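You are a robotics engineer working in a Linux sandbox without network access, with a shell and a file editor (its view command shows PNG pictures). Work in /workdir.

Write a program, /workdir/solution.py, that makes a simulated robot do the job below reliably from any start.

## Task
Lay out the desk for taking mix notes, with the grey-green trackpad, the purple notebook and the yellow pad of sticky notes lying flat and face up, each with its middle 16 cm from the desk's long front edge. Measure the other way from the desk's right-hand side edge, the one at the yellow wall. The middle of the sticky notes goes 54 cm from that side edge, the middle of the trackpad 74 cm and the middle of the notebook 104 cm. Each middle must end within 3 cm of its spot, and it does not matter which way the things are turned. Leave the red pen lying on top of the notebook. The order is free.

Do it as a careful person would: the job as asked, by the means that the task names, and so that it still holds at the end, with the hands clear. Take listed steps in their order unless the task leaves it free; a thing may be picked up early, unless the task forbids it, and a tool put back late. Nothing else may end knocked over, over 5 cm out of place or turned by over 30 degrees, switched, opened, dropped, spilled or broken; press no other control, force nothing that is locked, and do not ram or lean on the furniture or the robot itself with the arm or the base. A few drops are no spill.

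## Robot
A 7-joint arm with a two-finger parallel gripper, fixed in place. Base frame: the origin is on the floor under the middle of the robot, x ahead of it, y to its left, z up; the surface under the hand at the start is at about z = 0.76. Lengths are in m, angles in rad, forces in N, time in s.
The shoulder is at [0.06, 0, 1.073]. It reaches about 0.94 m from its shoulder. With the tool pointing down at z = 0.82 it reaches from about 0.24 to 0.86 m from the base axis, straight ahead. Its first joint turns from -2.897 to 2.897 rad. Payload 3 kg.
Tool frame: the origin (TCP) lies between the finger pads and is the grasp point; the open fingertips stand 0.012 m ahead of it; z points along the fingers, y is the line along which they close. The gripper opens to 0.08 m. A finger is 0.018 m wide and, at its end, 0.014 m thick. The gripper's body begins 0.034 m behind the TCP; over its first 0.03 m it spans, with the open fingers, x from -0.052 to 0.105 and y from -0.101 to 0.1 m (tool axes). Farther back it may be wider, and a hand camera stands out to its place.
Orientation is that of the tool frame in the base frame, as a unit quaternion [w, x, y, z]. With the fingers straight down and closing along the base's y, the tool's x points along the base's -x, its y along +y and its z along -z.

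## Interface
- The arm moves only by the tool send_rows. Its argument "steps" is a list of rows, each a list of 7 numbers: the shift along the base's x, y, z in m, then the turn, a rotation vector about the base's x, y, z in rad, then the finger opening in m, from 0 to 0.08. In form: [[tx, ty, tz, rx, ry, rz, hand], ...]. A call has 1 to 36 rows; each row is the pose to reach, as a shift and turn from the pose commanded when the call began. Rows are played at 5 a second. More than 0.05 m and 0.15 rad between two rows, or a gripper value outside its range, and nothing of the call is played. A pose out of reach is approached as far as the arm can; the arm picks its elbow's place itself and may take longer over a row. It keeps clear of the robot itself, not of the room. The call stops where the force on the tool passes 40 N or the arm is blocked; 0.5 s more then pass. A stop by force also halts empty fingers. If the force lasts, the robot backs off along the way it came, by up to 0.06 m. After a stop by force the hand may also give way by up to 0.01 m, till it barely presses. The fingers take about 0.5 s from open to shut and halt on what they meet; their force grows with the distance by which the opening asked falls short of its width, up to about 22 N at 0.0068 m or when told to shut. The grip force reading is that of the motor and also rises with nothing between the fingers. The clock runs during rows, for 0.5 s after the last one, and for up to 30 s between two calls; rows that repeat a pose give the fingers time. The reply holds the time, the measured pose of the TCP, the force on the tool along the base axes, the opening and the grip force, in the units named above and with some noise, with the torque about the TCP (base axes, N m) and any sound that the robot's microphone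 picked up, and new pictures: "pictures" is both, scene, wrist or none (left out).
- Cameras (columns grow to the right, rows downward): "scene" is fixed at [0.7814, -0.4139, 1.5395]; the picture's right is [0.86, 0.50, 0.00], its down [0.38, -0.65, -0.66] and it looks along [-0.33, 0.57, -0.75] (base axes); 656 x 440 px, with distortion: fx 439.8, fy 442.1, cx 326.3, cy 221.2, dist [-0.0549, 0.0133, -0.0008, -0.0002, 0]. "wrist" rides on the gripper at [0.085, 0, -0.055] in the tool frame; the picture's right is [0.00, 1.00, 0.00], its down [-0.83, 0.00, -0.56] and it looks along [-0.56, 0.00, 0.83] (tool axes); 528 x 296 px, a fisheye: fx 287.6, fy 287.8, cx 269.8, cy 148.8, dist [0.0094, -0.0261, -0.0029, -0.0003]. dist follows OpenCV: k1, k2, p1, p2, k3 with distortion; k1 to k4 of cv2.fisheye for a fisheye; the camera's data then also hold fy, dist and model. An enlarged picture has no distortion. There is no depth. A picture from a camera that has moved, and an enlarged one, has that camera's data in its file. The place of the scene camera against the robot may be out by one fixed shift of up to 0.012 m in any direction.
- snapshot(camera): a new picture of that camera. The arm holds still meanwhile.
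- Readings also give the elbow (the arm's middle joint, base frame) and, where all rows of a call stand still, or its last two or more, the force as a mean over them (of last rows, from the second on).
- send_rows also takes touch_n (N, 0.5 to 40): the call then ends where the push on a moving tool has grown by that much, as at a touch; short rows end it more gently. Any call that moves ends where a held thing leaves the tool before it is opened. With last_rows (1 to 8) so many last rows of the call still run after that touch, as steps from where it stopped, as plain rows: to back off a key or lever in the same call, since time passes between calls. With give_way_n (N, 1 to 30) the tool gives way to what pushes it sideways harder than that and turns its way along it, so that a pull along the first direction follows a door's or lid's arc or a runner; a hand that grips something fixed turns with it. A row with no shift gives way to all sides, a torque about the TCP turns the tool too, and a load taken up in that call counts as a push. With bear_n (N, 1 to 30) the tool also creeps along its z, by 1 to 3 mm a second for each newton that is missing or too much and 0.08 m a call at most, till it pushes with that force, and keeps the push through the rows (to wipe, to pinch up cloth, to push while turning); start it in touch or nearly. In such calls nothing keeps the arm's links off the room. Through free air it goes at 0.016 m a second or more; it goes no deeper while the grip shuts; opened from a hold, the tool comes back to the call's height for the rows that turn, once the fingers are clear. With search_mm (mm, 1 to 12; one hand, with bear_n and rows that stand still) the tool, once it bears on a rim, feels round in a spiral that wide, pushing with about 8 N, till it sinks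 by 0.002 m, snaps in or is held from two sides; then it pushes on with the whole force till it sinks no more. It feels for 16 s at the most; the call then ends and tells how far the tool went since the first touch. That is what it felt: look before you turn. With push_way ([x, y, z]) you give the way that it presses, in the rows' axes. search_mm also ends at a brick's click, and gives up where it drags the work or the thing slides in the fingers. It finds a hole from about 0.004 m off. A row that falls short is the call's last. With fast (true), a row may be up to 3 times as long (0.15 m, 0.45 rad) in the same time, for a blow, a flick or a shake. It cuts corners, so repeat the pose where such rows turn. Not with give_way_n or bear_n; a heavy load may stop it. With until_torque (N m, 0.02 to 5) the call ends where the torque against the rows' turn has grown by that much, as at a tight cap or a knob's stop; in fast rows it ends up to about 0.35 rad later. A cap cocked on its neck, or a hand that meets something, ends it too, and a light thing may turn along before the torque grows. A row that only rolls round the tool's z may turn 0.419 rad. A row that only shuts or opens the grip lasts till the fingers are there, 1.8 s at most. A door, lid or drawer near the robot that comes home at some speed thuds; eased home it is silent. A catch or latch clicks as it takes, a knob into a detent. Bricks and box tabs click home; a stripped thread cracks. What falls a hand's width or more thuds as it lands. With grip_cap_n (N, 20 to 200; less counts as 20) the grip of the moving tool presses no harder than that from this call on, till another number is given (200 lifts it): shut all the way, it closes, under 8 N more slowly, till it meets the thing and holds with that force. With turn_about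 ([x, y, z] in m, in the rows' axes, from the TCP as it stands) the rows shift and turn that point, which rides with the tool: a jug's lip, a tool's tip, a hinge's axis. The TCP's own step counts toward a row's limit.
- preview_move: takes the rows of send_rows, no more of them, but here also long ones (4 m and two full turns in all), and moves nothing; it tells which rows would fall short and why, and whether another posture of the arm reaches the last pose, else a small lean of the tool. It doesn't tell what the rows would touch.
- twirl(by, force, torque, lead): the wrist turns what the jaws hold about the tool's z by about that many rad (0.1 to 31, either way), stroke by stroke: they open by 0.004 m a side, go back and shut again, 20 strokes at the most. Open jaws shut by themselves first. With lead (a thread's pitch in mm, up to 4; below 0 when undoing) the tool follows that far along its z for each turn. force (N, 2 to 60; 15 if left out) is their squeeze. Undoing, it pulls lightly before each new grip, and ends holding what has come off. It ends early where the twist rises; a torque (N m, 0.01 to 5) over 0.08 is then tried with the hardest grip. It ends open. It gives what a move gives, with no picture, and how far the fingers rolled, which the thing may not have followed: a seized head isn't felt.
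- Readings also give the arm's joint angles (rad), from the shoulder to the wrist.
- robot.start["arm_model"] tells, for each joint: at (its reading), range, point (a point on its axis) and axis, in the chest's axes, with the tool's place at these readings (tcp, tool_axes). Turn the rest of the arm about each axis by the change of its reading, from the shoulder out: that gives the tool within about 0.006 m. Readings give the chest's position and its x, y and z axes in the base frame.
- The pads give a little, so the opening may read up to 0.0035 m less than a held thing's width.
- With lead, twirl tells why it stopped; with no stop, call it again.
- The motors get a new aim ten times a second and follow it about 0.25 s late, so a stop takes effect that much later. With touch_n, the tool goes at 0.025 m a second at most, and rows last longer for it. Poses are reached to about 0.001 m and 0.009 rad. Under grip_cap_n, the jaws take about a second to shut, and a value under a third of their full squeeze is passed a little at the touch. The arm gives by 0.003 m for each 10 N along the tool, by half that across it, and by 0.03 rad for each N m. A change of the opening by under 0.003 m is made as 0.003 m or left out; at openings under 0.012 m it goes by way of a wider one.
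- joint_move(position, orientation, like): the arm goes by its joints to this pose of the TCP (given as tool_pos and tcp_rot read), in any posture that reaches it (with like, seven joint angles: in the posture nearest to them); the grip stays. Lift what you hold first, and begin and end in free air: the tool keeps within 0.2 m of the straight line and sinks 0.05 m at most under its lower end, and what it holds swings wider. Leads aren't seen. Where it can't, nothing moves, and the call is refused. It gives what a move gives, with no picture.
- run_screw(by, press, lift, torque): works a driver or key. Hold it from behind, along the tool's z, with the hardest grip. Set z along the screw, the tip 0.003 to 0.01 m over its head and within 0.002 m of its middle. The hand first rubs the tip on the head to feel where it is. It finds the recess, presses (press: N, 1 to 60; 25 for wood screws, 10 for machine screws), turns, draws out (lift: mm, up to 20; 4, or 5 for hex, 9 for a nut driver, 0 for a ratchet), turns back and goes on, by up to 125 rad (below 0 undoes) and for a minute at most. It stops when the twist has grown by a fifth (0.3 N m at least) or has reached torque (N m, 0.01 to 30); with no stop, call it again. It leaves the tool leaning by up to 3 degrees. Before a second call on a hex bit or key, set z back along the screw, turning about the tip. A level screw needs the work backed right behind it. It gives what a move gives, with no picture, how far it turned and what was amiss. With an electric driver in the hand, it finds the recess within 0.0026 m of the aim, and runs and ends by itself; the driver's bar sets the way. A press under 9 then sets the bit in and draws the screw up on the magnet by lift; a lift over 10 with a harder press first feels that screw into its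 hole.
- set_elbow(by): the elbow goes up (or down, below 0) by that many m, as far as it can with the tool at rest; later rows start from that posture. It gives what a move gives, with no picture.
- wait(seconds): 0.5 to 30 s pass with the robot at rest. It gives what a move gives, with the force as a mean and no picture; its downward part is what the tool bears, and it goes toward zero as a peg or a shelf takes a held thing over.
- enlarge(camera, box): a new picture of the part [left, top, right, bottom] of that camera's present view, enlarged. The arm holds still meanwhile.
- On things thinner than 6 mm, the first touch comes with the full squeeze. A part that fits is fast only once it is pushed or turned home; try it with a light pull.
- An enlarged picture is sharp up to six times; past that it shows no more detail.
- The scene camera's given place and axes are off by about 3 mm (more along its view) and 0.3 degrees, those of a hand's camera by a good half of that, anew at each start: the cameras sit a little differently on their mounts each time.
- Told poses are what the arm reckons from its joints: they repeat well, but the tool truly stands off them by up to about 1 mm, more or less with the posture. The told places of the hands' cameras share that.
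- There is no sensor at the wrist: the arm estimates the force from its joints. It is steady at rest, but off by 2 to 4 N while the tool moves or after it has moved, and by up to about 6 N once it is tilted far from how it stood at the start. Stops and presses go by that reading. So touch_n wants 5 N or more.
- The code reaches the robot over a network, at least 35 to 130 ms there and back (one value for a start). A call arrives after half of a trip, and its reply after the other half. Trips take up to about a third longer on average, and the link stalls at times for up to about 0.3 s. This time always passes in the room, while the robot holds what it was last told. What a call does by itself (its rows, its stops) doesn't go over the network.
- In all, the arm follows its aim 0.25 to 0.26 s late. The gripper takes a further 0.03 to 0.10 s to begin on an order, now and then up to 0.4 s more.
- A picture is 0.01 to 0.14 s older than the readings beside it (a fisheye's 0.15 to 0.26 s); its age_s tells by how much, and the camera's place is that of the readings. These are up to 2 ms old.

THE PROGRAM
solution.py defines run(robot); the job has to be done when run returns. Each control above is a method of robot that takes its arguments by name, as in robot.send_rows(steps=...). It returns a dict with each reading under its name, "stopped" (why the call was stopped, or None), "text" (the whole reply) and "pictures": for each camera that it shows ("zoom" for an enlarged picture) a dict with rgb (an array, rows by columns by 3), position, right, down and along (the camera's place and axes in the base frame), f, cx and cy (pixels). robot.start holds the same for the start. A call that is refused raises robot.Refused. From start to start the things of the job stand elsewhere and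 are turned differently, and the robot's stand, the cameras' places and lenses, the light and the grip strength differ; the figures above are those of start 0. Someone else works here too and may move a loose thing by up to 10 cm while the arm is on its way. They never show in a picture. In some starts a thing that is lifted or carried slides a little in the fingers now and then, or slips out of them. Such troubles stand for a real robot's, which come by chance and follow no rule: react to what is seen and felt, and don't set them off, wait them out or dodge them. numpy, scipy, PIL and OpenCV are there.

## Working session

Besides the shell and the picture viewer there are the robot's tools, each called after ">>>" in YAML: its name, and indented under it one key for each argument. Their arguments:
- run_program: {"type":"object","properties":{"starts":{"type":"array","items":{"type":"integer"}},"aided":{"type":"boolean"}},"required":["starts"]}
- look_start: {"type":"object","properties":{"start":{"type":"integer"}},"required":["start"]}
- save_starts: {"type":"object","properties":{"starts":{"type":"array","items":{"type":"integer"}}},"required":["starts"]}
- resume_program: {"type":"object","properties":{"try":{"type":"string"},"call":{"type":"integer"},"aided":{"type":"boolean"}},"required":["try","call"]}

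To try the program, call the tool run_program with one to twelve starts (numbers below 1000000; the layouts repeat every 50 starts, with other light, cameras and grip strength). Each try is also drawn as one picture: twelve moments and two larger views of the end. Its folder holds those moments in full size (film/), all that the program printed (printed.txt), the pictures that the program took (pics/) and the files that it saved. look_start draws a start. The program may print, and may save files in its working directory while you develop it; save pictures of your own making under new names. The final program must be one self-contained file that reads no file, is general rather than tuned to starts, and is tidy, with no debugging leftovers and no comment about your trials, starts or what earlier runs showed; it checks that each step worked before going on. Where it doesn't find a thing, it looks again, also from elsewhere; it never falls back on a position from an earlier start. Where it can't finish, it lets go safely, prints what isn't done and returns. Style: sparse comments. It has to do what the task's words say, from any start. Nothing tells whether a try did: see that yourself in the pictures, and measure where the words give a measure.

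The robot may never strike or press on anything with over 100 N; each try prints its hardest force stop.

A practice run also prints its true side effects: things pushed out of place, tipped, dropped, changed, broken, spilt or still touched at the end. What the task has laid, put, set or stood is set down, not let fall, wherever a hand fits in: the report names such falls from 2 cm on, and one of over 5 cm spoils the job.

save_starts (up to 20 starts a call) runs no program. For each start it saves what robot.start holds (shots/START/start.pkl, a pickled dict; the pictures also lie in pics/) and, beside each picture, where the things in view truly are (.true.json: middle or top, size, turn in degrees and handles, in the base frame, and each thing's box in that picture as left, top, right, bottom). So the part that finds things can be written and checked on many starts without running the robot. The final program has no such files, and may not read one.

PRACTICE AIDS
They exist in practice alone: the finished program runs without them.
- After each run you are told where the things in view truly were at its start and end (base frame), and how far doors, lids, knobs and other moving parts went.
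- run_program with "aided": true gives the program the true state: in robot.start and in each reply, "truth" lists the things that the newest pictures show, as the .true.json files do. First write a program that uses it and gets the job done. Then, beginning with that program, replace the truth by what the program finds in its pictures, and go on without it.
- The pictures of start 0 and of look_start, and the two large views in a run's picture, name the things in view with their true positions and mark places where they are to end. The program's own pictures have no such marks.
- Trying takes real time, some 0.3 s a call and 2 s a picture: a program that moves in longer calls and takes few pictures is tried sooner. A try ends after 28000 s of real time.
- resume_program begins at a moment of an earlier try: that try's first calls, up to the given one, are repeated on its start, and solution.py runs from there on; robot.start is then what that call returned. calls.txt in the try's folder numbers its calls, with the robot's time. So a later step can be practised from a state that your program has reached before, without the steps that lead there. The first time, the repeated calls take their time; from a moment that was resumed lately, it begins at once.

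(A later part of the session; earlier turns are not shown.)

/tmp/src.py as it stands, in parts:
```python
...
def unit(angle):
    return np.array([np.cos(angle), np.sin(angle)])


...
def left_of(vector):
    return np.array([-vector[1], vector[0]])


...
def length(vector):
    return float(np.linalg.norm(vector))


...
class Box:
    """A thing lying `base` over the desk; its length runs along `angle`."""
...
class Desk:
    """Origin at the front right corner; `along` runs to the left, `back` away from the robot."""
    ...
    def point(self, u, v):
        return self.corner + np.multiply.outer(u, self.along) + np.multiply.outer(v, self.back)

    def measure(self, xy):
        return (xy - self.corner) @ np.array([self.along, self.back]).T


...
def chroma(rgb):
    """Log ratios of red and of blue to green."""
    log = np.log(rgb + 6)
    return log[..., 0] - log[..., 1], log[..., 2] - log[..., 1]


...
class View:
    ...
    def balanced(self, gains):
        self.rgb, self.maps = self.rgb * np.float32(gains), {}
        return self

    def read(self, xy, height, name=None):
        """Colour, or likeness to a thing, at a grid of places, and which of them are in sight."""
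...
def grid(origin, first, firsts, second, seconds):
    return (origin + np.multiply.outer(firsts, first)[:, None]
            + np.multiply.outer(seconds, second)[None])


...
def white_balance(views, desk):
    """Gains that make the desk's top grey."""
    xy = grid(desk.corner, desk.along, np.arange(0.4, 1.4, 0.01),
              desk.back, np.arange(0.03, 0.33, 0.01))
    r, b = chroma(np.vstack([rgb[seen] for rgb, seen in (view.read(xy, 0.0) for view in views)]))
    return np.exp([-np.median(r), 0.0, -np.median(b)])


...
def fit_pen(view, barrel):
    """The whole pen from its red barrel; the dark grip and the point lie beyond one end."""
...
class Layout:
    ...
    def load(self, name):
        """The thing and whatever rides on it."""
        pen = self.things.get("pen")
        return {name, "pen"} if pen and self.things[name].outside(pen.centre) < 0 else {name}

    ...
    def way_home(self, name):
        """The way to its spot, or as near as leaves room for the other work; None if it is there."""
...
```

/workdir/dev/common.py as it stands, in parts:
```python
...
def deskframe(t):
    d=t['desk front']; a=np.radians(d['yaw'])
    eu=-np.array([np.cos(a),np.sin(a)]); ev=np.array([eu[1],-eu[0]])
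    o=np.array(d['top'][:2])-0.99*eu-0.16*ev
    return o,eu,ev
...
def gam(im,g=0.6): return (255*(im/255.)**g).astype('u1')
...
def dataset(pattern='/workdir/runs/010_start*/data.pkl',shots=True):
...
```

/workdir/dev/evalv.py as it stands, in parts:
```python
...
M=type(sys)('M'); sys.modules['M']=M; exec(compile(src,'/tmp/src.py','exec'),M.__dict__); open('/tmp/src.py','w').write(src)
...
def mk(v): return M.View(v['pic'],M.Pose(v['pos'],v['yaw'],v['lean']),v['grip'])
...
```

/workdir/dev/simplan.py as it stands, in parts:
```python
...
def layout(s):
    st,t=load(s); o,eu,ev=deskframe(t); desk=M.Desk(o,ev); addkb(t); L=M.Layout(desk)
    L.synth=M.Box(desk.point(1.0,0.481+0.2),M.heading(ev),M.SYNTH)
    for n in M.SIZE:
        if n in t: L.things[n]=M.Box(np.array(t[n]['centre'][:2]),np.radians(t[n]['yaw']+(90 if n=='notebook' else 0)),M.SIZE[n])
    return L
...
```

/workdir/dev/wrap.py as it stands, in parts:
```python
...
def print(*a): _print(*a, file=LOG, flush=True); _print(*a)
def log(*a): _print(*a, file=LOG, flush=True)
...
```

```bash
cd /workdir && cat src/f_job.py dev/wrap.py dev/logs.sh
```

```text
# ---------------------------------------------------------------- the job

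class Job:
    def __init__(self, robot):
        self.arm = Arm(robot)
        self.layout = None
        self.gains = (1.0, 1.0, 1.0)
        self.checked = set()  # looked at since the last touch
        self.slippery = set()  # stayed behind in a move
        self.pries = 0

    def view(self, target, distance, tilt=0.15, yaw=None):
        self.arm.go(self.arm.viewpoint(target, distance, tilt, yaw), grip=OPEN, hold=1)
        return self.arm.photo().balanced(self.gains)

    def measure_desk(self):
        views, front = [], None
        for reach, bearings in ((0.56, (0.65, 0.0, -0.65)), (0.45, (-1.0, -0.3, 0.3, 1.0))):
            if front is None:
                views += [self.view(SHOULDER[:2] + reach * unit(b), 0.55, 0.25) for b in bearings]
                front = find_front_edge(views)
        if front is None:
            raise Trouble("the desk's front edge was not found")
        back, offset = front
        rough = Desk(back * offset, back)
        ends = [find_side_edge(views, rough)]
        for depth, distance in ((0.25, 0.55), (0.15, 0.45), (0.35, 0.6)):
            target = rough.point(-0.6 if ends[0] is None else ends[0] + 0.1, depth)
            ends.append(find_side_edge([self.view(target, distance, 0.6, heading(-rough.along))], rough))
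            found = [end for end in ends if end is not None]
            if len(found) > 1 and np.diff(np.sort(found)).min() < 0.012:
                break
        if not found:
            raise Trouble("the desk's side edge was not found")
        desk = Desk(rough.point(np.median(found), 0.0), back)
        self.gains = white_balance(views, desk)
        return desk, [view.balanced(self.gains) for view in views]

    def survey(self):
        desk, views = self.measure_desk()
        self.layout = Layout(desk)
        for u, v in ((0.8, 0.42), (1.0, 0.45), (0.7, 0.5)):
            views.append(self.view(desk.point(u, v), 0.42, 0.15, heading(desk.back)))
            self.layout.synth = find_synth(views[-1], desk)
            if self.layout.synth:
                break
        else:
            raise Trouble("the synthesiser's keys were not found")
        for name in SIZE:
            self.search(name, views)

    def spot(self, name, views, near=None):
        box = find_thing(views, name, self.layout.desk, self.layout.things, near)
        if box is not None:
            self.layout.things[name] = box
        return box is not None

    def search(self, name, views):
        """Look over the whole desk, from more and more places."""
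        self.layout.things.pop(name, None)
        if views and self.spot(name, views):
            return
        for (v, distance, tilt), u in product(((0.2, 0.5, 0.15), (0.3, 0.4, 0.45)), (1.35, 1.05, 0.8, 0.55)):
            views.append(self.view(self.layout.desk.point(u, v), distance, tilt))
            if self.spot(name, views[-1:]) or self.spot(name, views):
                return

    def look(self, name):
        """Measure a thing from close by, and then whatever else seems to have moved."""
        things, misses = self.layout.things, 0
        for _ in range(5):
            near = things[name].centre
            view = self.view(near, *((0.32, 0.15), (0.45, 0.3), (0.38, 0.0))[misses])
            if self.spot(name, [view], near):
                if misses != 1 and length(things[name].centre - near) < 0.06:
                    break
                misses = 0
            elif (misses := misses + 1) == 3:
                self.search(name, [])
                break
        self.checked.add(name)
        for other in list(things):
            if other in set(things) - self.checked and not still_there(view, other, things[other]):
                self.look(other)

    def plan(self, name):
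        """The next move for this thing and how to make it, or None."""
        layout = self.layout
        if name not in layout.things or (name in ("pen", "trackpad") and layout.done(name)):
            return None
        if name == "pen":
            ways = [(layout.plan_pen, self.carry)] * ("notebook" in layout.things)
        elif name == "trackpad":  # its top is a button, so only its edges are touched
            ways = [(lambda: layout.plan_push(name, layout.goal(name)), self.push)]
            ways += [(layout.plan_pry, self.pry)] * (self.pries < 2 and layout.miss(name) > 0.15)
        else:
            way = layout.way_home(name)
            ways = [(lambda: layout.plan_drag(name, way), self.drag),
                    (lambda: layout.plan_push(name, way[0]), self.push)] if way else []
            if name in self.slippery:
                ways.reverse()
        return next(((move, make) for planner, make in ways if (move := planner())), None)

    def work(self):
        self.survey()
        for _ in range(60):
            name, plan = next(((name, plan) for name in ORDER if (plan := self.plan(name))), (None, None))
            needed = ORDER if plan is None else ("notebook", "pen") if name == "pen" else (name,)
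            stale = [n for n in needed if n in self.layout.things and n not in self.checked]
            if stale:
                self.look(stale[0])
            elif plan is None:
                return
            else:
                self.attempt(name, *plan)

    def attempt(self, name, move, make):
        self.checked.clear()
        before = self.layout.things[name]
        try:
            if not self.arm.go(move.poses[0].shifted(z=HOVER), grip=move.grip, hold=1):
                raise Trouble("the hand could not get over it")
            if not still_there(self.arm.photo().balanced(self.gains), name, before):
                raise Trouble("no longer where it was seen")
            make(name, move)
        except Trouble as trouble:
            print(f"{name.capitalize()}: {trouble}.")
            self.withdraw()
            self.look(name)
            return
        self.withdraw()
        travel = (move.poses[-1].pos - move.poses[0].pos)[:2]
        for moved in self.layout.load(name):
            box = self.layout.things[moved]
            self.layout.things[moved] = replace(box, centre=box.centre + travel)
        self.look(name)
        if name in self.layout.things and (self.layout.things[name].centre - before.centre) @ travel < 0.6 * travel @ travel:
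            self.slippery.add(name)

    def lower(self, pose, force):
        """Come down slowly; tells how far above the pose the hand was held up."""
        near = pose.shifted(z=min(0.024, self.arm.pose.pos[2] - pose.pos[2]))
        if self.arm.go(near, step=0.02) and self.arm.go(pose.shifted(z=0.006), step=0.004, touch_n=8):
            self.arm.go(pose, step=0.0012, hold=1, touch_n=force)
        return self.arm.reply["tool_pos"][2] - pose.pos[2]

    def withdraw(self):
        rise = DESK_Z + TIP + HOVER - self.arm.pose.pos[2]
        if rise > 0.02:
            self.arm.go(*(self.arm.pose.shifted(z=z) for z in (0.004, 0.01, 0.02, rise)), step=0.025)

    def drag(self, name, move):
        if not 0.001 < self.lower(move.poses[0], 18) < PRESS + 0.003:
            raise Trouble("the fingers did not meet its top")
        # the fingertips grip little better than the desk, so a heavy thing needs a firm press
        deeper = 0.0035 * ((name == "notebook") + (name in self.slippery))
        poses = [pose.shifted(z=-deeper) for pose in move.poses]
        if not (self.arm.go(poses[0], step=0.002) and self.arm.go(*poses[1:], step=0.01, hold=1)):
            raise Trouble("the slide was stopped")

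    def push(self, name, move, step=0.005):
        # feel for the desk, so that the fingers run just over it and meet the edge low down
        rise = self.lower(move.poses[0].shifted(z=-0.002), 12) - 0.002
        if rise > 0.002:
            raise Trouble("the fingers met something beside it")
        poses = [pose.shifted(z=rise + 0.0004) for pose in move.poses]
        through = self.arm.go(poses[0], hold=1) and self.arm.go(*poses[1:], step=step, hold=1, touch_n=18)
        self.arm.go(self.arm.pose.shifted(move.off), hold=1)
        if not through:
            raise Trouble("the push was stopped")

    def pry(self, name, move):
        self.push(name, move, step=0.002)
        self.pries += 1

    def holding(self):
        return 0.004 < self.arm.reply["grip_width"] < 0.017

    def carry(self, name, move):
        pick, *way, place = move.poses
        if self.lower(pick, 8) > 0.003:
            raise Trouble("the fingers met something beside it")
        try:
            self.arm.go(self.arm.pose, grip=0.0, hold=2)
            if not (self.holding() and self.arm.go(way[0], step=0.01, hold=1) and self.holding()):
                raise Trouble("it was not caught")
            if not (self.arm.go(*way[1:], step=0.02, hold=1) and self.holding()):
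                raise Trouble("it did not arrive in the fingers")
            view = self.arm.photo().balanced(self.gains)
            if not still_there(view, "notebook", self.layout.things["notebook"]):
                self.arm.go(*way[-2::-1], step=0.02)
                self.lower(pick, 8)
                raise Trouble("put back, as the notebook has moved")
            self.lower(place, 8)
        except Trouble:
            if self.holding():
                self.lower(self.arm.pose.shifted(z=pick.pos[2] - self.arm.pose.pos[2]), 8)
            self.layout.things[name].centre = self.arm.pose.pos[:2]
            raise
        finally:
            self.arm.go(self.arm.pose, grip=move.grip, hold=2)

    def unfinished(self):
        return [name for name in ORDER if not (self.layout and self.layout.done(name, GOOD))]


def run(robot):
    job = Job(robot)
    try:
        job.work()
    except (Trouble, robot.Refused) as trouble:
        print(f"Stopped: {trouble}.")
        job.withdraw()
    left = job.unfinished()
    print(f"Not in place: {', '.join(left)}." if left else "The desk is laid out.")

# ---- development logging
import pickle, time, traceback
np.set_printoptions(precision=3, suppress=True, linewidth=200)
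LOG = open('log.txt', 'w'); VIEWS = []; T = {}; TAG = ['survey']
_print = print
def print(*a): _print(*a, file=LOG, flush=True); _print(*a)
def log(*a): _print(*a, file=LOG, flush=True)
def upd(r):
    for t in r.get('truth', []):
        if not t['name'].endswith('key') or t['name'] == 'keypad enter key': T[t['name']] = t
def photo(self):
    r = self.robot.snapshot(camera='wrist'); upd(r)
    VIEWS.append(dict(tag=TAG[0], pic=r['pictures']['wrist'], pos=self.pose.pos, yaw=self.pose.yaw, lean=self.pose.lean, grip=self.grip, truth=dict(T)))
    return View(r['pictures']['wrist'], self.pose, self.grip)
Arm.photo = photo
_play = Arm.play
def play(self, poses, grip, **o):
    ok = _play(self, poses, grip, **o); r = self.reply
    if not ok or r.get('heard') or 'heard' in r['text']:
        log('   !!', TAG[0], 't', r['clock'], 'z', round(r['tool_pos'][2] - 0.7725, 4), r['stopped'], r.get('heard', ''), r['wrist_force'], [v for k, v in r.items() if k.startswith('out of')])
    return ok
Arm.play = play
_spot = Job.spot
def spot(self, name, views, near=None):
    ok = _spot(self, name, views, near); d = self.layout.desk
    if not ok: log(f'  spot {name} v{len(VIEWS)-1} FAILED {DEBUG[name]:.2f}'); return ok
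    b = self.layout.things[name]; e = ''
    if name in T:
        per = {'pen': 360, 'sticky notes': 90}.get(name, 180)
        e = 'err %s %.0f' % (((b.centre - T[name]['centre'][:2]) @ np.array([d.along, d.back]).T * 1000).round(), wrap(np.degrees(b.angle) - T[name]['yaw'] - 90 * (name == 'notebook'), per))
    log(f'  spot {name} v{len(VIEWS)-1} {d.measure(b.centre)} {np.degrees(wrap(b.angle-heading(d.along),np.pi)):.0f} s{DEBUG[name]:.2f}', e)
    return ok
Job.spot = spot
_look = Job.look
def look(self, name): TAG[0] = name; return _look(self, name)
Job.look = look
_attempt = Job.attempt
def attempt(self, name, move, make):
    TAG[0] = 'hover ' + name; P = move.poses; d = self.layout.desk
    log(f'{make.__name__} {name} t{self.arm.reply["clock"]:.0f} {d.measure(P[0].pos[:2])}->{d.measure(P[-1].pos[:2])} g{move.grip} lean{length(P[0].lean):.2f} yaw{wrap(P[0].yaw-heading(d.back)):.2f}')
    return _attempt(self, name, move, make)
Job.attempt = attempt
_lower = Job.lower
def lower(self, pose, force):
    h = _lower(self, pose, force); log(f'   lower {h*1000:.1f} F{self.arm.reply["wrist_force"]} w{self.arm.reply["grip_width"]}'); return h
Job.lower = lower
_survey = Job.survey
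def survey(self):
    _survey(self); d = self.layout.desk; e = ''
    if 'desk front' in T:
        t = T['desk front']; eu = -unit(np.radians(t['yaw'])); ev = -left_of(eu); o = np.array(t['top'][:2]) - 0.99 * eu - 0.16 * ev
        e = [((d.point(u, 0.16) - o - u * eu - 0.16 * ev) @ np.array([eu, ev]).T * 1000).round() for u in (0.54, 1.04)]
    log('desk', d.corner, d.back, 'err', e, 'synth', round(d.measure(self.layout.synth.centre)[1] - 0.2, 4), 'views', len(VIEWS))
Job.survey = survey
_run = run
def run(robot):
    upd(robot.start)
    try: _run(robot)
    except Exception: log(traceback.format_exc()); raise
    finally: pickle.dump(dict(views=VIEWS), open('data.pkl', 'wb'))
#!/bin/bash
cd /workdir; n=${1:-$(ls runs | tail -1 | cut -c1-3)}
for d in runs/${n}_*; do echo "== $d"; tail -n +7 $d/log.txt | cut -c1-170; done
```

```bash
cd /workdir && ls runs && cat runs/015_*2/log.txt | cut -c1-170; cat dev/evalv.py dev/common.py dev/simplan.py
```

```text
003_start0
004_start4
005_start4
006_start4
007_start4
008_start0
009_start0
010_start0
010_start11
010_start18
010_start20
010_start23
010_start6
010_start8
010_start9
011_start0
012_start0
013_start0
014_start0
015_start0
015_start2
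015_start8
  spot notebook v5 [1.292 0.218] 87 s0.96 err [-3.  2.] -3
  spot trackpad v5 [0.735 0.428] 0 s0.92 err [-1. -1.] 0
  spot sticky notes v5 [0.479 0.243] -73 s1.04 err [-1. -1.] -0
  spot pen v5 [0.982 0.265] 57 s1.15 err [ 1. -6.] 0
  spot keyboard v5 [1.033 0.423] 1 s0.87 
  spot ball v5 [0.577 0.39 ] -7 s1.01 
desk [ 0.41  -0.672] [1.    0.001] err [array([-1., -1.]), array([-1., -2.])] synth 0.484 views 6
  spot notebook v6 [1.291 0.217] 90 s1.33 err [-4. -0.] -0
drag notebook t26 [1.279 0.215]->[1.108 0.158] g0.06 lean0.20 yaw0.82
   lower 3.8 F[-1.9, -1.2, 6.9] w0.0601
  spot notebook v8 [1.122 0.16 ] -89 s0.94 err [-5. -1.] 1
  spot keyboard v9 [1.029 0.424] 1 s0.87 
  spot pen v10 [0.955 0.306] 57 s1.31 err [-25.  35.] -180
  spot sticky notes v11 [0.479 0.242] -72 s1.31 err [-1. -2.] 1
drag notebook t51 [1.122 0.16 ]->[1.04 0.12] g0.06 lean0.00 yaw0.72
   lower 3.0 F[-2.4, -1.5, 6.5] w0.0601
  spot notebook v13 [1.042 0.121] -89 s0.98 err [-4. -0.] 1
  spot pen v14 [0.959 0.263] 85 s1.27 err [-2. -3.] -1
drag notebook t70 [1.042 0.121]->[1.09 0.16] g0.06 lean0.00 yaw0.67
   lower 2.9 F[-3.0, -1.3, 6.6] w0.0598
   !! hover notebook t 79.2 z 0.0129 stopped in row 2: the force on the tool passed its limit at 40 N (the readings are from after the stop); the commanded pose is now th
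Notebook: the slide was stopped.
  spot notebook v16 [1.043 0.122] -89 s0.94 err [-4.  0.] 1
drag notebook t82 [1.043 0.122]->[1.09 0.16] g0.06 lean0.00 yaw0.67
   lower 3.1 F[-2.3, -0.9, 6.3] w0.0601
  spot notebook v18 [1.088 0.16 ] -89 s0.92 err [-5. -1.] 1
  spot pen v19 [0.96  0.264] 86 s1.27 err [-2. -3.] -0
  spot sticky notes v20 [0.479 0.243] -72 s1.31 err [-2. -1.] 1
carry pen t102 [0.96  0.264]->[1.088 0.16 ] g0.036 lean0.00 yaw-0.07
   lower 0.2 F[-0.2, 0.1, 1.3] w0.0361
   lower -1.3 F[0.0, 0.2, -0.2] w0.0088
  spot pen v23 [1.086 0.161] -90 s1.33 err [-2. -2.] -0
  spot notebook v24 [1.089 0.161] -89 s0.90 err [-4.  0.] 1
drag notebook t129 [1.089 0.161]->[1.04 0.16] g0.06 lean0.00 yaw0.69
   lower 3.1 F[-2.1, -1.5, 6.7] w0.0601
  spot notebook v26 [1.041 0.16 ] -89 s0.90 err [-4. -0.] 1
  spot sticky notes v27 [0.479 0.242] -73 s1.30 err [-2. -2.] 1
drag sticky notes t146 [0.479 0.242]->[0.54 0.16] g0.02 lean0.00 yaw-0.32
   lower 2.9 F[-2.8, 1.1, 7.4] w0.0204
  spot sticky notes v29 [0.539 0.16 ] -73 s1.30 err [-1. -2.] -0
  spot trackpad v30 [0.735 0.43 ] 1 s0.78 err [-1.  1.] 1
pry trackpad t163 [0.644 0.403]->[0.676 0.328] g0.0 lean0.21 yaw1.58
   lower 2.0 F[-1.2, 0.9, 4.1] w0.0
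  spot trackpad v32 [0.751 0.39 ] -22 s0.64 err [-0. -1.] 0
  spot keyboard v33 [1.056 0.425] -1 s0.82 
push trackpad t193 [0.72  0.462]->[0.737 0.419] g0.0 lean0.35 yaw0.00
   lower 3.3 F[-3.3, 0.4, 7.1] w0.0
  spot trackpad v35 [0.764 0.356] -19 s0.61 err [ 1. -1.] 1
push trackpad t209 [0.739 0.426]->[0.748 0.26 ] g0.06 lean0.20 yaw-0.33
   lower 2.8 F[-1.0, 0.9, 5.5] w0.0598
  spot trackpad v37 [0.791 0.204] -19 s0.56 err [-0. -2.] -0
push trackpad t231 [0.883 0.236]->[0.822 0.194] g0.06 lean0.00 yaw1.24
   lower 2.1 F[-1.5, 0.8, 5.8] w0.0601
  spot trackpad v39 [0.734 0.174] -19 s0.58 err [-0. -3.] -0
push trackpad t250 [0.71  0.245]->[0.718 0.224] g0.06 lean0.00 yaw-0.33
   lower 1.8 F[-2.1, 1.5, 5.6] w0.0601
  spot trackpad v41 [0.739 0.16 ] -19 s0.50 err [-0. -3.] -0
  spot notebook v42 [1.042 0.161] -89 s0.90 err [-4.  0.] 1
  spot keyboard v43 [1.056 0.425] -1 s0.86 
  spot pen v44 [1.039 0.16 ] -89 s1.32 err [-2. -2.] -0
  spot sticky notes v45 [0.539 0.16 ] -72 s1.28 err [-1. -2.] -0
The desk is laid out.
import os; os.environ['OMP_NUM_THREADS']=os.environ['OPENBLAS_NUM_THREADS']='1'
from common import *
import collections,time
src=''.join(open(f).read() for f in sorted(glob.glob('/workdir/src/*.py')))
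M=type(sys)('M'); sys.modules['M']=M; exec(compile(src,'/tmp/src.py','exec'),M.__dict__); open('/tmp/src.py','w').write(src)
np.set_printoptions(precision=1,suppress=True,linewidth=200)
def mk(v): return M.View(v['pic'],M.Pose(v['pos'],v['yaw'],v['lean']),v['grip'])
def err(box,t,n,desk):
    if box is None: return None
    e=(box.centre-t[n]['centre'][:2])@np.array([desk.along,desk.back]).T*1000
    per={'pen':360,'sticky notes':90,'ball':90}.get(n,180)
    a=np.degrees(box.angle)-t[n]['yaw']-(90 if n=='notebook' else 0)
    return np.r_[e,(a+per/2)%per-per/2]
def addkb(t):
    o,eu,ev=deskframe(t); t['keyboard']=dict(centre=o+1.028*eu+0.425*ev,yaw=t['desk front']['yaw'])
    t['ball']=dict(centre=o+0.575*eu+0.393*ev,yaw=t['desk front']['yaw'])
if __name__=='__main__':
  D=dataset(shots=False); by=collections.defaultdict(list)
  for v in D: by[v['s']].append(v)
  for s,vs in by.items():
    t=vs[0]['truth']; o,eu,ev=deskframe(t); desk=M.Desk(o,ev); addkb(t)
    V=[mk(v) for v in vs]; t0=time.time()
    out=f'{s}: '
    n,d=M.find_front_edge(V[:3]); out+=f'front {np.array([(d-(o+u*eu)@n)*1000 for u in (0.54,1.04)])} '
    rough=M.Desk(n*d,n); f=lambda x: None if x is None else round(1000*desk.measure(rough.point(x,0.16))[0],1)
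    out+=f' side {f(M.find_side_edge(V[:3],rough))} {f(M.find_side_edge(V[3:4],rough))} {time.time()-t0:.1f}s'
    g=M.white_balance(V[:3],desk); V=[W.balanced(g) for W in V]
    sy=M.find_synth(V[4],desk); print(out,'synth',sy and round(desk.measure(sy.centre)[1]-0.2,4))
    for n in('notebook','trackpad','sticky notes','pen','keyboard','ball'):
        out=f'   {n:13s}'; t0=time.time()
        b=M.find_thing(V[:3],n,desk,{}); out+=f' survey {err(b,t,n,desk)} {M.DEBUG[n]:.2f} {time.time()-t0:.1f}s'
        for v,W in zip(vs,V):
            if v['tag']==n or (n in('keyboard','trackpad','ball') and v['tag']=='gear'):
                b=M.find_thing([W],n,desk,{},np.array(t[n]['centre'][:2])); out+=f' | {err(b,t,n,desk)} {M.DEBUG[n]:.2f}'
        print(out)
import pickle,json,sys,os,glob
import numpy as np, cv2
def starts(): return sorted(int(os.path.basename(d)) for d in glob.glob('/workdir/shots/*'))
def load(s):
    st=pickle.load(open(f'/workdir/shots/{s}/start.pkl','rb'))
    t={}
    for c in('wrist','scene'):
        for th in json.load(open(f'/workdir/shots/{s}/pics/000_{c}.true.json'))['things']:
            t[th['name']]=th
    return st,t
def deskframe(t):
    d=t['desk front']; a=np.radians(d['yaw'])
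    eu=-np.array([np.cos(a),np.sin(a)]); ev=np.array([eu[1],-eu[0]])
    o=np.array(d['top'][:2])-0.99*eu-0.16*ev
    return o,eu,ev
def project(c,P):
    P=np.asarray(P,float)
    d=P-np.asarray(c['position'])
    x,y,z=d@np.asarray(c['right']),d@np.asarray(c['down']),d@np.asarray(c['along'])
    k=c.get('dist'); fy=c.get('fy',c['f'])
    if c.get('model')=='fisheye':
        r=np.hypot(x,y)+1e-12; t=np.arctan2(r,z)
        td=t*(1+k[0]*t**2+k[1]*t**4+k[2]*t**6+k[3]*t**8)
        a,b=x/r*td,y/r*td; ok=t<1.25
    else:
        ok=z>1e-3; z=np.where(ok,z,1); a,b=x/z,y/z
        if k is not None:
            r2=a*a+b*b; ok=ok&(r2<1.6); g=1+k[0]*r2+k[1]*r2**2+k[4]*r2**3
            a,b=a*g+2*k[2]*a*b+k[3]*(r2+2*a*a),b*g+k[2]*(r2+2*b*b)+2*k[3]*a*b
    return np.where(ok,c['f']*a+c['cx'],-1e4),np.where(ok,fy*b+c['cy'],-1e4)
def loadpic(p):
    c=json.load(open(p+'.json')); c['rgb']=cv2.imread(p+'.png')[...,::-1].copy(); return c
def ortho(c,x0,x1,y0,y1,z,res):
    xs=np.arange(x1,x0,-res); ys=np.arange(y1,y0,-res)
    X,Y=np.meshgrid(xs,ys,indexing='ij')
    u,v=project(c,np.stack([X,Y,np.full_like(X,z)],-1))
    return cv2.remap(c['rgb'],u.astype('f4'),v.astype('f4'),cv2.INTER_CUBIC)
def gam(im,g=0.6): return (255*(im/255.)**g).astype('u1')
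def grid(im,x1,y1,res,step=0.01):
    im=im.copy()
    for i in np.arange(0,im.shape[0],step/res):
        cv2.line(im,(0,int(i)),(8,int(i)),(255,255,0),1); cv2.putText(im,f'{x1-i*res:.2f}',(10,int(i)+4),0,0.35,(255,255,0))
    for j in np.arange(0,im.shape[1],step/res):
        cv2.line(im,(int(j),0),(int(j),8),(255,255,0),1); cv2.putText(im,f'{y1-j*res:.2f}',(int(j)-10,20),0,0.35,(255,255,0))
    return im
def dataset(pattern='/workdir/runs/010_start*/data.pkl',shots=True):
    out=[]
    for f in sorted(glob.glob(pattern)):
        s=int(f.split('start')[-1].split('/')[0])
        for i,v in enumerate(pickle.load(open(f,'rb'))['views']):
            t=dict(load(s%50)[1]); t.update(v['truth']); v['truth']=t; v['s']=s; v['i']=i; out.append(v)
    if shots:
        for s in starts():
            st,t=load(s); out.append(dict(tag='start',pic=st['pictures']['wrist'],pos=np.array(st['tool_pos']),yaw=0.,lean=np.zeros(2),grip=0.08,truth=t,s=s,i=-1))
    return out
from evalv import *
np.set_printoptions(precision=3,suppress=True)
def layout(s):
    st,t=load(s); o,eu,ev=deskframe(t); desk=M.Desk(o,ev); addkb(t); L=M.Layout(desk)
    L.synth=M.Box(desk.point(1.0,0.481+0.2),M.heading(ev),M.SYNTH)
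    for n in M.SIZE:
        if n in t: L.things[n]=M.Box(np.array(t[n]['centre'][:2]),np.radians(t[n]['yaw']+(90 if n=='notebook' else 0)),M.SIZE[n])
    return L
def sim(L,verbose=False):
    J=M.Job.__new__(M.Job); J.layout=L; J.pries=0; J.slippery=set(); out=[]; T=L.things; d=L.desk
    for i in range(14):
        t0=time.time()
        name,plan=next(((n,p) for n in M.ORDER if (p:=J.plan(n))),(None,None))
        if plan is None: break
        mv,make=plan; k=make.__name__; P=mv.poses; b=T[name]
        if k=='drag':
            sh=(P[-1].pos-P[0].pos)[:2]
            if 'pen' in T and b.outside(T['pen'].centre)<0: T['pen'].centre=T['pen'].centre+sh
            x=f' off{M.length(P[0].pos[:2]-b.centre):.2f}' + (' bend' if len(P)>2 else '')
            b.centre=b.centre+sh
        elif k=='carry': b.centre=b.centre+(P[-1].pos-P[0].pos)[:2]; b.angle+=P[-1].yaw-P[0].yaw; b.base=0.013*(T['notebook'].outside(b.centre)<0); x=' bend' if len(P)>5 else ''
        elif k=='push': b.centre=b.centre+(P[-1].pos-P[1].pos)[:2]; x=''
        else:
            J.pries+=1; th=np.radians(21); c=b.centre+0.08*d.along-0.0575*d.back+0.015*d.along
            b.angle-=th; b.centre=c-0.08*M.unit(M.heading(d.along)-th)+0.0575*M.unit(M.heading(d.back)-th); T['keyboard'].centre=T['keyboard'].centre+0.014*d.along; x=''
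        out.append(f'{k[:4]} {name[:3]}{d.measure(b.centre).round(2)} g{mv.grip*100:.0f} l{M.length(P[0].lean):.2f}{x}'+(f' y{M.wrap(P[0].yaw-M.heading(d.back)):.1f}' if k in('push','pry') else '')+(f' {time.time()-t0:.0f}s' if time.time()-t0>2 else ''))
    return [n for n in M.ORDER if n in T and not L.done(n,M.GOOD)],out
if __name__=='__main__':
    for s in (map(int,sys.argv[1:]) if len(sys.argv)>1 else range(35)):
        L=layout(s); miss=[n for n in M.SIZE if n not in L.things]
        left,out=sim(L); print(s,'MISSING %s'%miss if miss else '','LEFT %s'%left if left else '','; '.join(out))
```

View /workdir/start0/pics/000_scene.png

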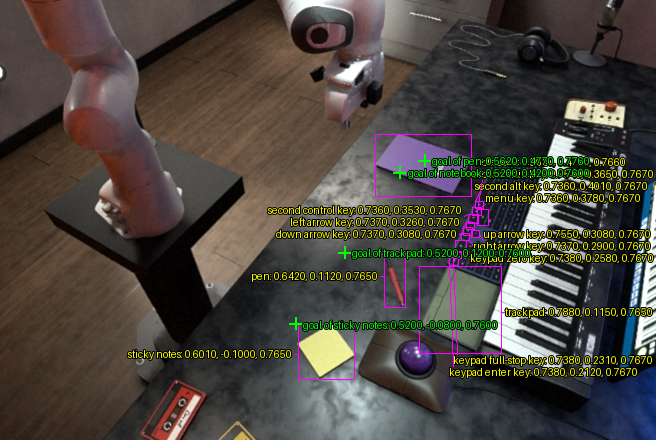

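```bash
cd /workdir/dev && cat > pen1.py <<'E'
from evalv import *
D=dataset('/workdir/runs/01[0-9]_start*/data.pkl',shots=False)
rows=[]
for v in D:
    if v['tag']!='pen' or 'pen' not in v['truth']: continue
    t=v['truth']['pen']; c=np.array(t['centre'][:2]); a=np.radians(t['yaw'])
    W=mk(v)
    xy=M.grid(c,M.left_of(M.unit(a)),np.arange(-0.02,0.02,0.0005),M.unit(a),np.arange(-0.13,0.11,0.0005))
    W.rgb=v['pic']['rgb'].astype('f4')
    rgb,seen=W.read(xy,t['centre'][2]-0.76+0.001)
    im=gam(rgb.clip(0,255),0.6); cv2.putText(im,f"{v['s']}:{v['i']}",(2,12),0,0.4,(255,255,0))
    rows.append(im)
print(len(rows))
rows=rows[:24]
while len(rows)%2: rows.append(rows[0]*0)
im=np.vstack([np.hstack(rows[i:i+2]) for i in range(0,len(rows),2)])
cv2.imwrite('/tmp/pen.png',im[...,::-1])
E
python3 pen1.py
```

```text
33
```

View /tmp/pen.png

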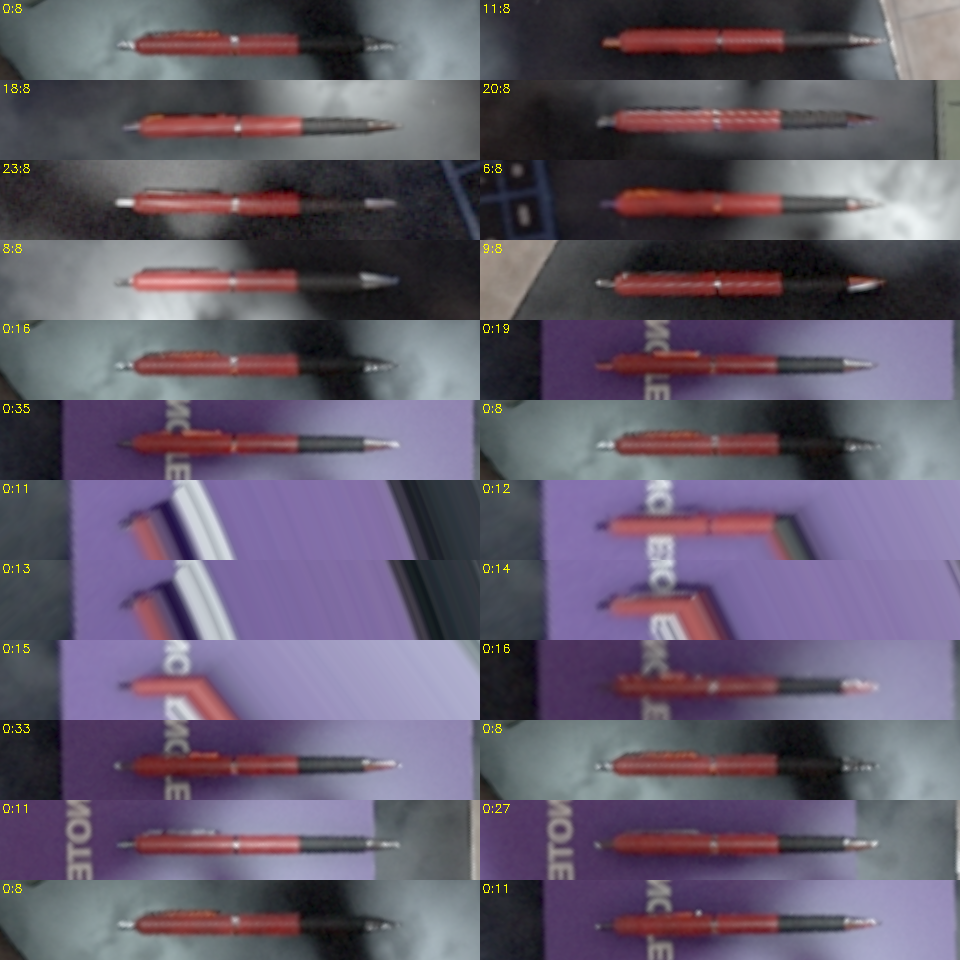

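```bash
cd /workdir/dev && cat > pen2.py <<'E'
from evalv import *
np.set_printoptions(precision=2,suppress=True,linewidth=200)
D=dataset('/workdir/runs/01[0-9]_start*/data.pkl',shots=True)
along, across = np.arange(-0.11, 0.11, 0.001), np.arange(-0.014, 0.0141, 0.001)
out=[]
gains={}
for v in D:
    if 'pen' not in v['truth']: continue
    t=v['truth']['pen']; c=np.array(t['centre'][:2]); a=np.radians(t['yaw'])
    W=mk(v); o,eu,ev=deskframe(v['truth'])
    try: W.balanced(gains.setdefault(v['s'],M.white_balance([W],M.Desk(o,ev))))
    except Exception as e: continue
    b=M.Box(c-0.023*M.unit(a),a,M.PEN_BARREL,t['centre'][2]-0.765)
    try: p=M.fit_pen(W,b)
    except Exception as e: print('EXC',v['s'],v['i'],e); continue
    if p is None: continue
    cen=p.centre-0.023*M.unit(p.angle); ang=p.angle if np.cos(p.angle-a)>0 else p.angle+np.pi
    if M.length(cen-b.centre)>0.012: continue
    rgb,seen=W.read(M.grid(cen,M.unit(ang),along,M.left_of(M.unit(ang)),across),b.top)
    out.append(dict(s=v['s'],i=v['i'],rgb=rgb,seen=seen,dist=M.length(W.eye-[*c,0.76]),ok=np.cos(p.angle-a)>0))
print(len(out),sum(o['ok'] for o in out),[(o['s'],o['i'],round(o['dist'],2)) for o in out if not o['ok']])
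pickle.dump(out,open('/tmp/pens.pkl','wb'))
E
python3 pen2.py 2>&1 | tail
```

```text
numpy/_core/fromnumeric.py:3860: RuntimeWarning: Mean of empty slice.
  return _methods._mean(a, axis=axis, dtype=dtype,
numpy/_core/_methods.py:144: RuntimeWarning: invalid value encountered in divide
  ret = ret.dtype.type(ret / rcount)
169 160 [(0, 9, 0.46), (0, 33, 0.47), (0, 12, 0.48), (0, 30, 0.47), (0, 18, 0.56), (2, 10, 0.32), (13, -1, 0.45), (21, -1, 0.52), (26, -1, 0.67)]
```

```bash
cd /workdir/dev && cat > pen3.py <<'E'
from evalv import *
from scipy import ndimage
np.set_printoptions(precision=2,suppress=True,linewidth=200)
along, across = np.arange(-0.11, 0.11, 0.001), np.arange(-0.014, 0.0141, 0.001)
P=pickle.load(open('/tmp/pens.pkl','rb'))
def feats(o):
    rgb,seen=o['rgb'],o['seen']
    f={}
    shade=np.log(rgb.sum(-1)+20)
    def ridge(shade,w):
        sh=ndimage.uniform_filter1d(shade,w,axis=0)
        fl=sh[:,3:7].mean(1,keepdims=True),sh[:,-7:-3].mean(1,keepdims=True)
        core=sh[:,abs(across)<0.0025].mean(1,keepdims=True)
        return np.maximum(core-np.maximum(*fl),np.minimum(*fl)-core).clip(0).max(1), abs(fl[0]-fl[1])[:,0]
    r,d=ridge(shade,1)
    fl=shade[:,:4].mean(1,keepdims=True),shade[:,-4:].mean(1,keepdims=True)
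    core=shade[:,abs(across)<0.0045]
    r0=np.minimum(np.maximum(core-np.maximum(*fl),np.minimum(*fl)-core).clip(0).max(1),0.5)*seen.all(1)
    g=lambda r,c,h:[r[abs(s*along-c)<h].mean() for s in (1,-1)]
    a,b=g(r0,0.074,0.02); f['old']=a-b
    r,d=ridge(shade,13); r=np.minimum(r,0.4)*seen.all(1)
    a,b=g(r,0.065,0.006); f['grip']=a-b
    a,b=g(r,0.082,0.005); f['tip']=a-b
    # darkness right after the barrel's end
    c=shade[:,abs(across)<0.0035].mean(1)
    a,b=g(c,0.048,0.003); f['dark']=b-a
    rr,bb=M.chroma(rgb); red=rr[:,abs(across)<0.003].mean(1); dip=ndimage.median_filter(red,15)-red
    a,b=(dip[abs(s*along-0.009)<0.003].max() for s in (1,-1)); f['ring']=a-b
    return f
F=[feats(o) for o in P]
for k in F[0]:
    for lo,hi in((0,0.36),(0.36,0.52),(0.52,2)):
        x=np.array([f[k] for f,o in zip(F,P) if lo<o['dist']<hi]); print(k,lo,len(x),'neg',(x<0).sum(),np.percentile(x,[0,3,10,50,90]))
for f,o in zip(F,P):
    if min(f['old'],f['grip']+f['tip'])<0.02: print(o['s'],o['i'],round(o['dist'],2),{k:round(float(v),2) for k,v in f.items()})
rows=[cv2.resize(gam(o['rgb'].transpose(1,0,2).clip(0,255),0.6),None,fx=2,fy=2) for f,o in zip(F,P) if min(f['old'],f['grip']+f['tip'])<0.02]
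while len(rows)%2: rows.append(rows[0]*0)
cv2.imwrite('/tmp/pen.png',np.vstack([np.hstack(rows[i:i+2]) for i in range(0,len(rows),2)])[...,::-1])
E
python3 pen3.py
```

```text
old 0 57 neg 1 [-0.02  0.13  0.17  0.33  0.42]
old 0.36 65 neg 6 [-0.06 -0.02  0.07  0.33  0.42]
old 0.52 47 neg 2 [-0.1   0.    0.13  0.3   0.38]
grip 0 57 neg 4 [-0.06 -0.01  0.03  0.35  0.4 ]
grip 0.36 65 neg 10 [-0.17 -0.02 -0.    0.23  0.4 ]
grip 0.52 47 neg 5 [-0.03 -0.02 -0.    0.16  0.38]
tip 0 57 neg 6 [-0.04 -0.02 -0.    0.15  0.4 ]
tip 0.36 65 neg 8 [-0.05 -0.02 -0.    0.28  0.4 ]
tip 0.52 47 neg 3 [-0.11 -0.01  0.    0.31  0.4 ]
dark 0 57 neg 12 [-1.11 -0.64 -0.1   0.3   1.89]
dark 0.36 65 neg 18 [-0.35 -0.31 -0.24  0.36  1.03]
dark 0.52 47 neg 7 [-0.13 -0.09 -0.05  0.43  1.08]
ring 0 57 neg 0 [0.11 0.17 0.24 0.38 0.55]
ring 0.36 65 neg 3 [-0.   -0.    0.02  0.18  0.29]
ring 0.52 47 neg 2 [-0.   -0.    0.    0.09  0.16]
0 9 0.46 {'old': -0.01, 'grip': -0.01, 'tip': 0.0, 'dark': -0.22, 'ring': 0.01}
11 7 0.39 {'old': 0.3, 'grip': -0.01, 'tip': 0.0, 'dark': 0.91, 'ring': 0.15}
6 0 0.8 {'old': 0.08, 'grip': -0.03, 'tip': 0.0, 'dark': 0.83, 'ring': 0.02}
9 0 0.55 {'old': 0.06, 'grip': 0.0, 'tip': 0.0, 'dark': 1.19, 'ring': 0.16}
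0 33 0.47 {'old': -0.03, 'grip': -0.0, 'tip': 0.0, 'dark': 0.77, 'ring': 0.22}
0 12 0.48 {'old': -0.0, 'grip': -0.0, 'tip': 0.0, 'dark': 0.75, 'ring': 0.02}
0 30 0.47 {'old': -0.02, 'grip': -0.0, 'tip': -0.0, 'dark': 0.82, 'ring': 0.18}
0 18 0.56 {'old': -0.03, 'grip': -0.0, 'tip': -0.01, 'dark': 1.2, 'ring': 0.12}
2 10 0.32 {'old': -0.02, 'grip': 0.11, 'tip': -0.03, 'dark': 0.02, 'ring': 0.41}
2 15 0.27 {'old': 0.31, 'grip': -0.0, 'tip': -0.01, 'dark': 0.48, 'ring': 0.25}
2 17 0.26 {'old': 0.33, 'grip': 0.0, 'tip': -0.01, 'dark': 0.49, 'ring': 0.28}
13 -1 0.45 {'old': -0.01, 'grip': 0.06, 'tip': 0.06, 'dark': 0.28, 'ring': -0.0}
17 -1 0.33 {'old': 0.27, 'grip': -0.0, 'tip': -0.02, 'dark': 0.74, 'ring': 0.32}
21 -1 0.52 {'old': -0.06, 'grip': -0.04, 'tip': -0.05, 'dark': 0.31, 'ring': 0.19}
26 -1 0.67 {'old': -0.1, 'grip': -0.03, 'tip': -0.11, 'dark': 0.4, 'ring': 0.0}
```

View /tmp/pen.png

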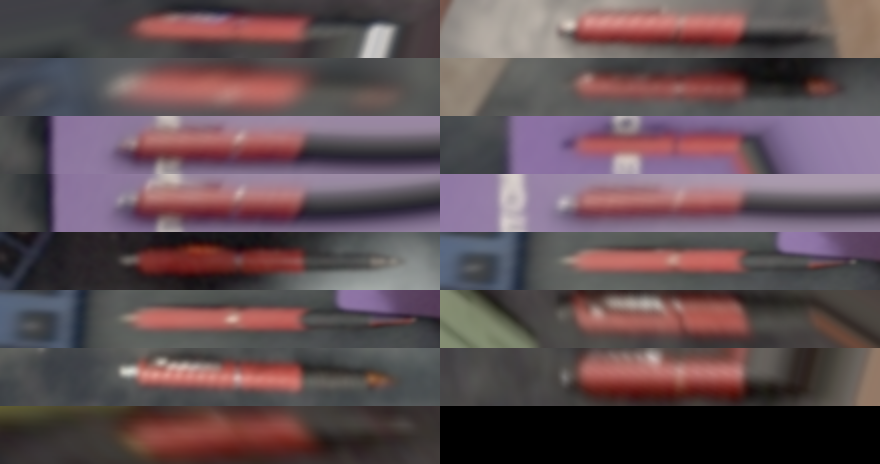

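```bash
cd /workdir && ls runs/015_start2; grep -n -i -B3 -A2 "stopp" runs/015_start2/calls.txt | cut -c1-330 | head -30; cat runs/015_start8/log.txt | cut -c1-150 | head -24
```

```text
calls.txt
data.pkl
film
film.png
log.txt
pics
printed.txt
solution.py
  spot notebook v4 [1.33  0.287] 89 s1.16 err [-0.  1.] -1
  spot trackpad v4 [0.729 0.427] -0 s0.90 err [-3. -1.] -0
  spot sticky notes v4 [0.512 0.232] -12 s1.15 err [-3. -3.] 0
  spot pen v4 [0.987 0.192] -30 s1.25 err [ 0. -1.] 1
  spot keyboard v4 [1.025 0.422] 0 s0.78 
  spot ball v4 [0.573 0.389] -17 s1.13 
desk [ 0.904 -0.393] [0.707 0.708] err [array([3., 1.]), array([3., 1.])] synth 0.481 views 5
  spot notebook v5 [1.325 0.287] -90 s1.12 err [-5.  1.] 1
drag notebook t26 [1.325 0.287]->[1.14 0.16] g0.06 lean0.00 yaw0.64
   lower 2.6 F[-0.5, -2.7, 6.3] w0.0598
  spot notebook v7 [1.194 0.208] -77 s1.06 err [-6.  2.] 1
  spot notebook v8 [1.195 0.21 ] -77 s0.83 err [-6.  3.] 1
drag notebook t46 [1.195 0.21 ]->[1.12 0.13] g0.06 lean0.00 yaw0.55
   lower 2.7 F[-1.7, -2.7, 5.7] w0.0598
  spot notebook v10 [1.119 0.13 ] -77 s0.83 err [-7.  3.] 1
  spot pen v11 [0.988 0.193] -30 s1.29 err [1. 0.] 0
  spot ball v12 [0.571 0.389] -16 s1.15 
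carry pen t67 [0.988 0.193]->[1.119 0.13 ] g0.036 lean0.00 yaw1.05
   lower 0.0 F[0.7, 0.1, 2.1] w0.0364
   lower 0.0 F[1.7, 0.5, -0.7] w0.0085
  spot pen v15 [1.113 0.133] -76 s1.31 err [-0.  3.] 1
  spot notebook v16 [1.12 0.13] -77 s0.81 err [-6.  3.] 1
drag notebook t94 [1.12 0.13]->[1.04 0.16] g0.06 lean0.00 yaw0.50
   lower 2.9 F[0.3, -3.5, 6.8] w0.0598
```

```bash
cd /workdir && sed -n 38,62p runs/015_start2/calls.txt | cut -c1-200; ls runs/015_start8/film runs/015_start8/pics | head -30; python3 - <<'E'
import pickle,numpy as np
D=pickle.load(open('/workdir/runs/015_start8/data.pkl','rb'))['views']
for i in (5,6,7,8):
    t=D[i]['truth']; print(i,D[i]['tag'],t['notebook']['centre'],t['notebook']['yaw'],t['notebook'].get('size'),t.get('keypad enter key',{}).get('centre'))
E
```

```text
38 66.1 s send_rows
39 67.6 s send_rows
40 67.7 s snapshot
41 70.0 s send_rows
42 70.0 s snapshot
43 72.6 s send_rows
44 72.6 s snapshot
45 73.8 s send_rows
46 75.3 s send_rows
47 77.3 s send_rows
48 78.3 s send_rows
49 79.2 s send_rows
50 80.7 s send_rows
51 82.3 s send_rows
52 82.3 s snapshot
53 84.4 s send_rows
54 84.5 s snapshot
55 85.7 s send_rows
56 87.2 s send_rows
57 89.2 s send_rows
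58 90.1 s send_rows
59 92.3 s send_rows
60 94.0 s send_rows
61 95.6 s send_rows
62 95.7 s snapshot
runs/015_start8/film:
00_0s.png
01_26s.png
02_41s.png
03_58s.png
04_76s.png
05_94s.png
06_105s.png
07_127s.png
08_161s.png
09_191s.png
10_214s.png
11_252s.png

runs/015_start8/pics:
000_scene.json
000_scene.png
000_wrist.json
000_wrist.png
002_wrist.json
002_wrist.png
005_wrist.json
005_wrist.png
007_wrist.json
007_wrist.png
010_wrist.json
010_wrist.png
012_wrist.json
012_wrist.png
015_wrist.json
5 notebook [0.164, 0.75, 0.766] -45.0 [0.155, 0.21, 0.013] [0.584, 0.46, 0.767]
6 hover notebook [0.164, 0.75, 0.766] -45.0 [0.155, 0.21, 0.013] [0.584, 0.46, 0.767]
7 notebook [0.2, 0.602, 0.766] -33.0 [0.155, 0.21, 0.013] [0.584, 0.46, 0.767]
8 notebook [0.2, 0.602, 0.766] -33.0 [0.155, 0.21, 0.013] [0.584, 0.46, 0.767]
```

```bash
cd /workdir && cat dev/lib.py dev/e2.py dev/show.sh; cd dev && python3 - <<'E'
from simplan import *
L=layout(8); L.things['notebook'].centre=L.desk.point(1.325,0.287); L.things['keyboard'].centre=L.desk.point(1.025,0.422)
print([L.desk.measure(p) for p in L.way_home('notebook')])
E
```

```text
import numpy as np, pickle
from scipy.spatial.transform import Rotation as Rot
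def R_of(q): return Rot.from_quat([q[1],q[2],q[3],q[0]])
def project(c,P):
    d=np.asarray(P,float)-c['position']
    return c['f']*(d@c['right'])/(d@c['along'])+c['cx'],c['f']*(d@c['down'])/(d@c['along'])+c['cy']
class Arm:
    def __init__(s,robot):
        s.r=robot; s.last=robot.start
        s.p=np.array(robot.start['tool_pos']); s.R=R_of(robot.start['tcp_rot']); s.g=0.08
    def go(s,p,R=None,g=None,step=0.04,hold=0,say=True,**kw):
        g=s.g if g is None else g; R=s.R if R is None else R
        d=np.array(p)-s.p; rv=(R*s.R.inv()).as_rotvec()
        n=int(max(1,np.ceil(np.linalg.norm(d)/step),np.ceil(np.linalg.norm(rv)/0.13)))
        rows=[[*map(float,d*i/n),*map(float,rv*i/n),g] for i in range(1,n+1)]
        rows+=[rows[-1]]*hold
        s.last=r=s.r.send_rows(steps=rows,**kw)
        s.p=np.array(p,float); s.R=R; s.g=g
        short=[v for k,v in r.items() if k.startswith('out of reach')]
        if short: print('SHORT',short)
        if r['stopped'] or short: s.p=np.array(r['tool_pos']); s.R=R_of(r['tcp_rot'])
        if say: print('cmd',np.round(p,4),'err',np.round(1000*(np.array(r['tool_pos'])-p),1),'F',r.get('mean force',r['wrist_force']),(r['stopped'] or '')[:70],r.get('heard',''),end=' ')
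        if say: s.tell()
        return r
    names=['trackpad']
    def tell(s):
        o=''
        for n in s.names:
            t=s.true(n)
            if t: o+=f"| {n[:8]} {t['centre'][:2]} {t.get('yaw','')} {t.get('tilt','') or ''}"
        print(o)
    def true(s,name):
        for t in s.last['truth']:
            if t['name']==name: return t
    def zoom(s,P,half):
        c=s.r.start['pictures']['scene']; u,v=project(c,P)
        u=np.clip(u,half,656-half); v=np.clip(v,half,440-half)
        return s.r.enlarge(camera='scene',box=[int(u-half),int(v-half),int(u+half),int(v+half)])
def down(yaw,tilt=0,roll=0):
    """tilt>0: fingers point outward along yaw"""
    return Rot.from_euler('z',yaw)*Rot.from_euler('y',np.pi-tilt)*Rot.from_euler('z',roll)

import sys
def run(robot):
    sys.stdout=open('log.txt','w')
    try: main(robot)
    finally: sys.stdout.flush()

import sys
def run(robot):
    sys.stdout=open('log.txt','w')
    try: main(robot)
    finally: sys.stdout.flush()
def main(robot):
    a=Arm(robot); a.names=['notebook']
    a.go([0.56,0.477,0.85],down(0),g=0.06,say=False)
    p=np.array([0.562,0.477,0.7855])
    a.go(p+[0,0,0.005],step=0.02,hold=2)
    for depth,d in((0.003,-1),(0.005,1),(0.008,-1)):
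        print('depth',depth)
        a.go(p-[0,0,depth],step=0.001,hold=2)
        p[1]+=0.02*d; a.go(p-[0,0,depth],step=0.002,hold=2)
        p[1]+=0.03*d; a.go(p-[0,0,depth],step=0.01,hold=2)
    a.go(p+[0,0,0.08],step=0.01,say=False)
    a.names=['trackpad','keypad enter key']
    t=np.radians(12)
    R=Rot.from_euler('y',-t)*down(np.pi/2)
    def tcp(low): return np.array(low)-R.apply([0,0,0.012])+np.array([np.cos(t),0,np.sin(t)])*0.0145
    a.go([0.6,0.1,0.95],down(0),g=0,say=False)
    p=np.array([0.748,0.023,0.7615])
    a.go(tcp(p+[0,0,0.09]),R,say=False)
    a.go(tcp(p+[0,0,0.02]),R,step=0.02,hold=2)
    a.go(tcp(p),R,step=0.004,hold=2)
    for d in [(0,0.008)]+[(-0.01,0.0035)]*7:
        p[:2]+=d
        a.go(tcp(p),step=0.002,hold=2,pictures='scene')
    a.zoom([0.76,0.06,0.78],60)
    p[1]-=0.003; a.go(tcp(p))
    p[2]+=0.1; a.go(tcp(p),step=0.02)
    a.go([0.78,0.10,0.98],down(0,-0.3),pictures='wrist')
#!/bin/bash
cd /workdir; d=${1:-$(ls -d runs/* | tail -1)}; cd $d; echo $d; cat log.txt 2>/dev/null
python3 -c "
import cv2,numpy as np,glob
fs=sorted(glob.glob('pics/*.png'))[2:][-6:];print(fs)
ims=[cv2.imread(f) for f in fs]
ims=[cv2.resize(i,(500,500*i.shape[0]//i.shape[1])) if i.shape[0]<i.shape[1]*0.7 else cv2.resize(i,(338*i.shape[1]//i.shape[0],338)) for i in ims]
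ims=[(255*(i/255.)**0.6).astype('u1')[:338] for i in ims]
ims=[np.pad(i,((0,338-i.shape[0]),(0,500-i.shape[1]),(0,0))) for i in ims]
if ims:
  ims+=[ims[0]*0]*(-len(ims)%3)
  cv2.imwrite('/tmp/a.png',np.vstack([np.hstack(ims[i:i+3]) for i in range(0,len(ims),3)]))
"
[array([1.33, 0.25]), array([1.13, 0.1 ])]
```

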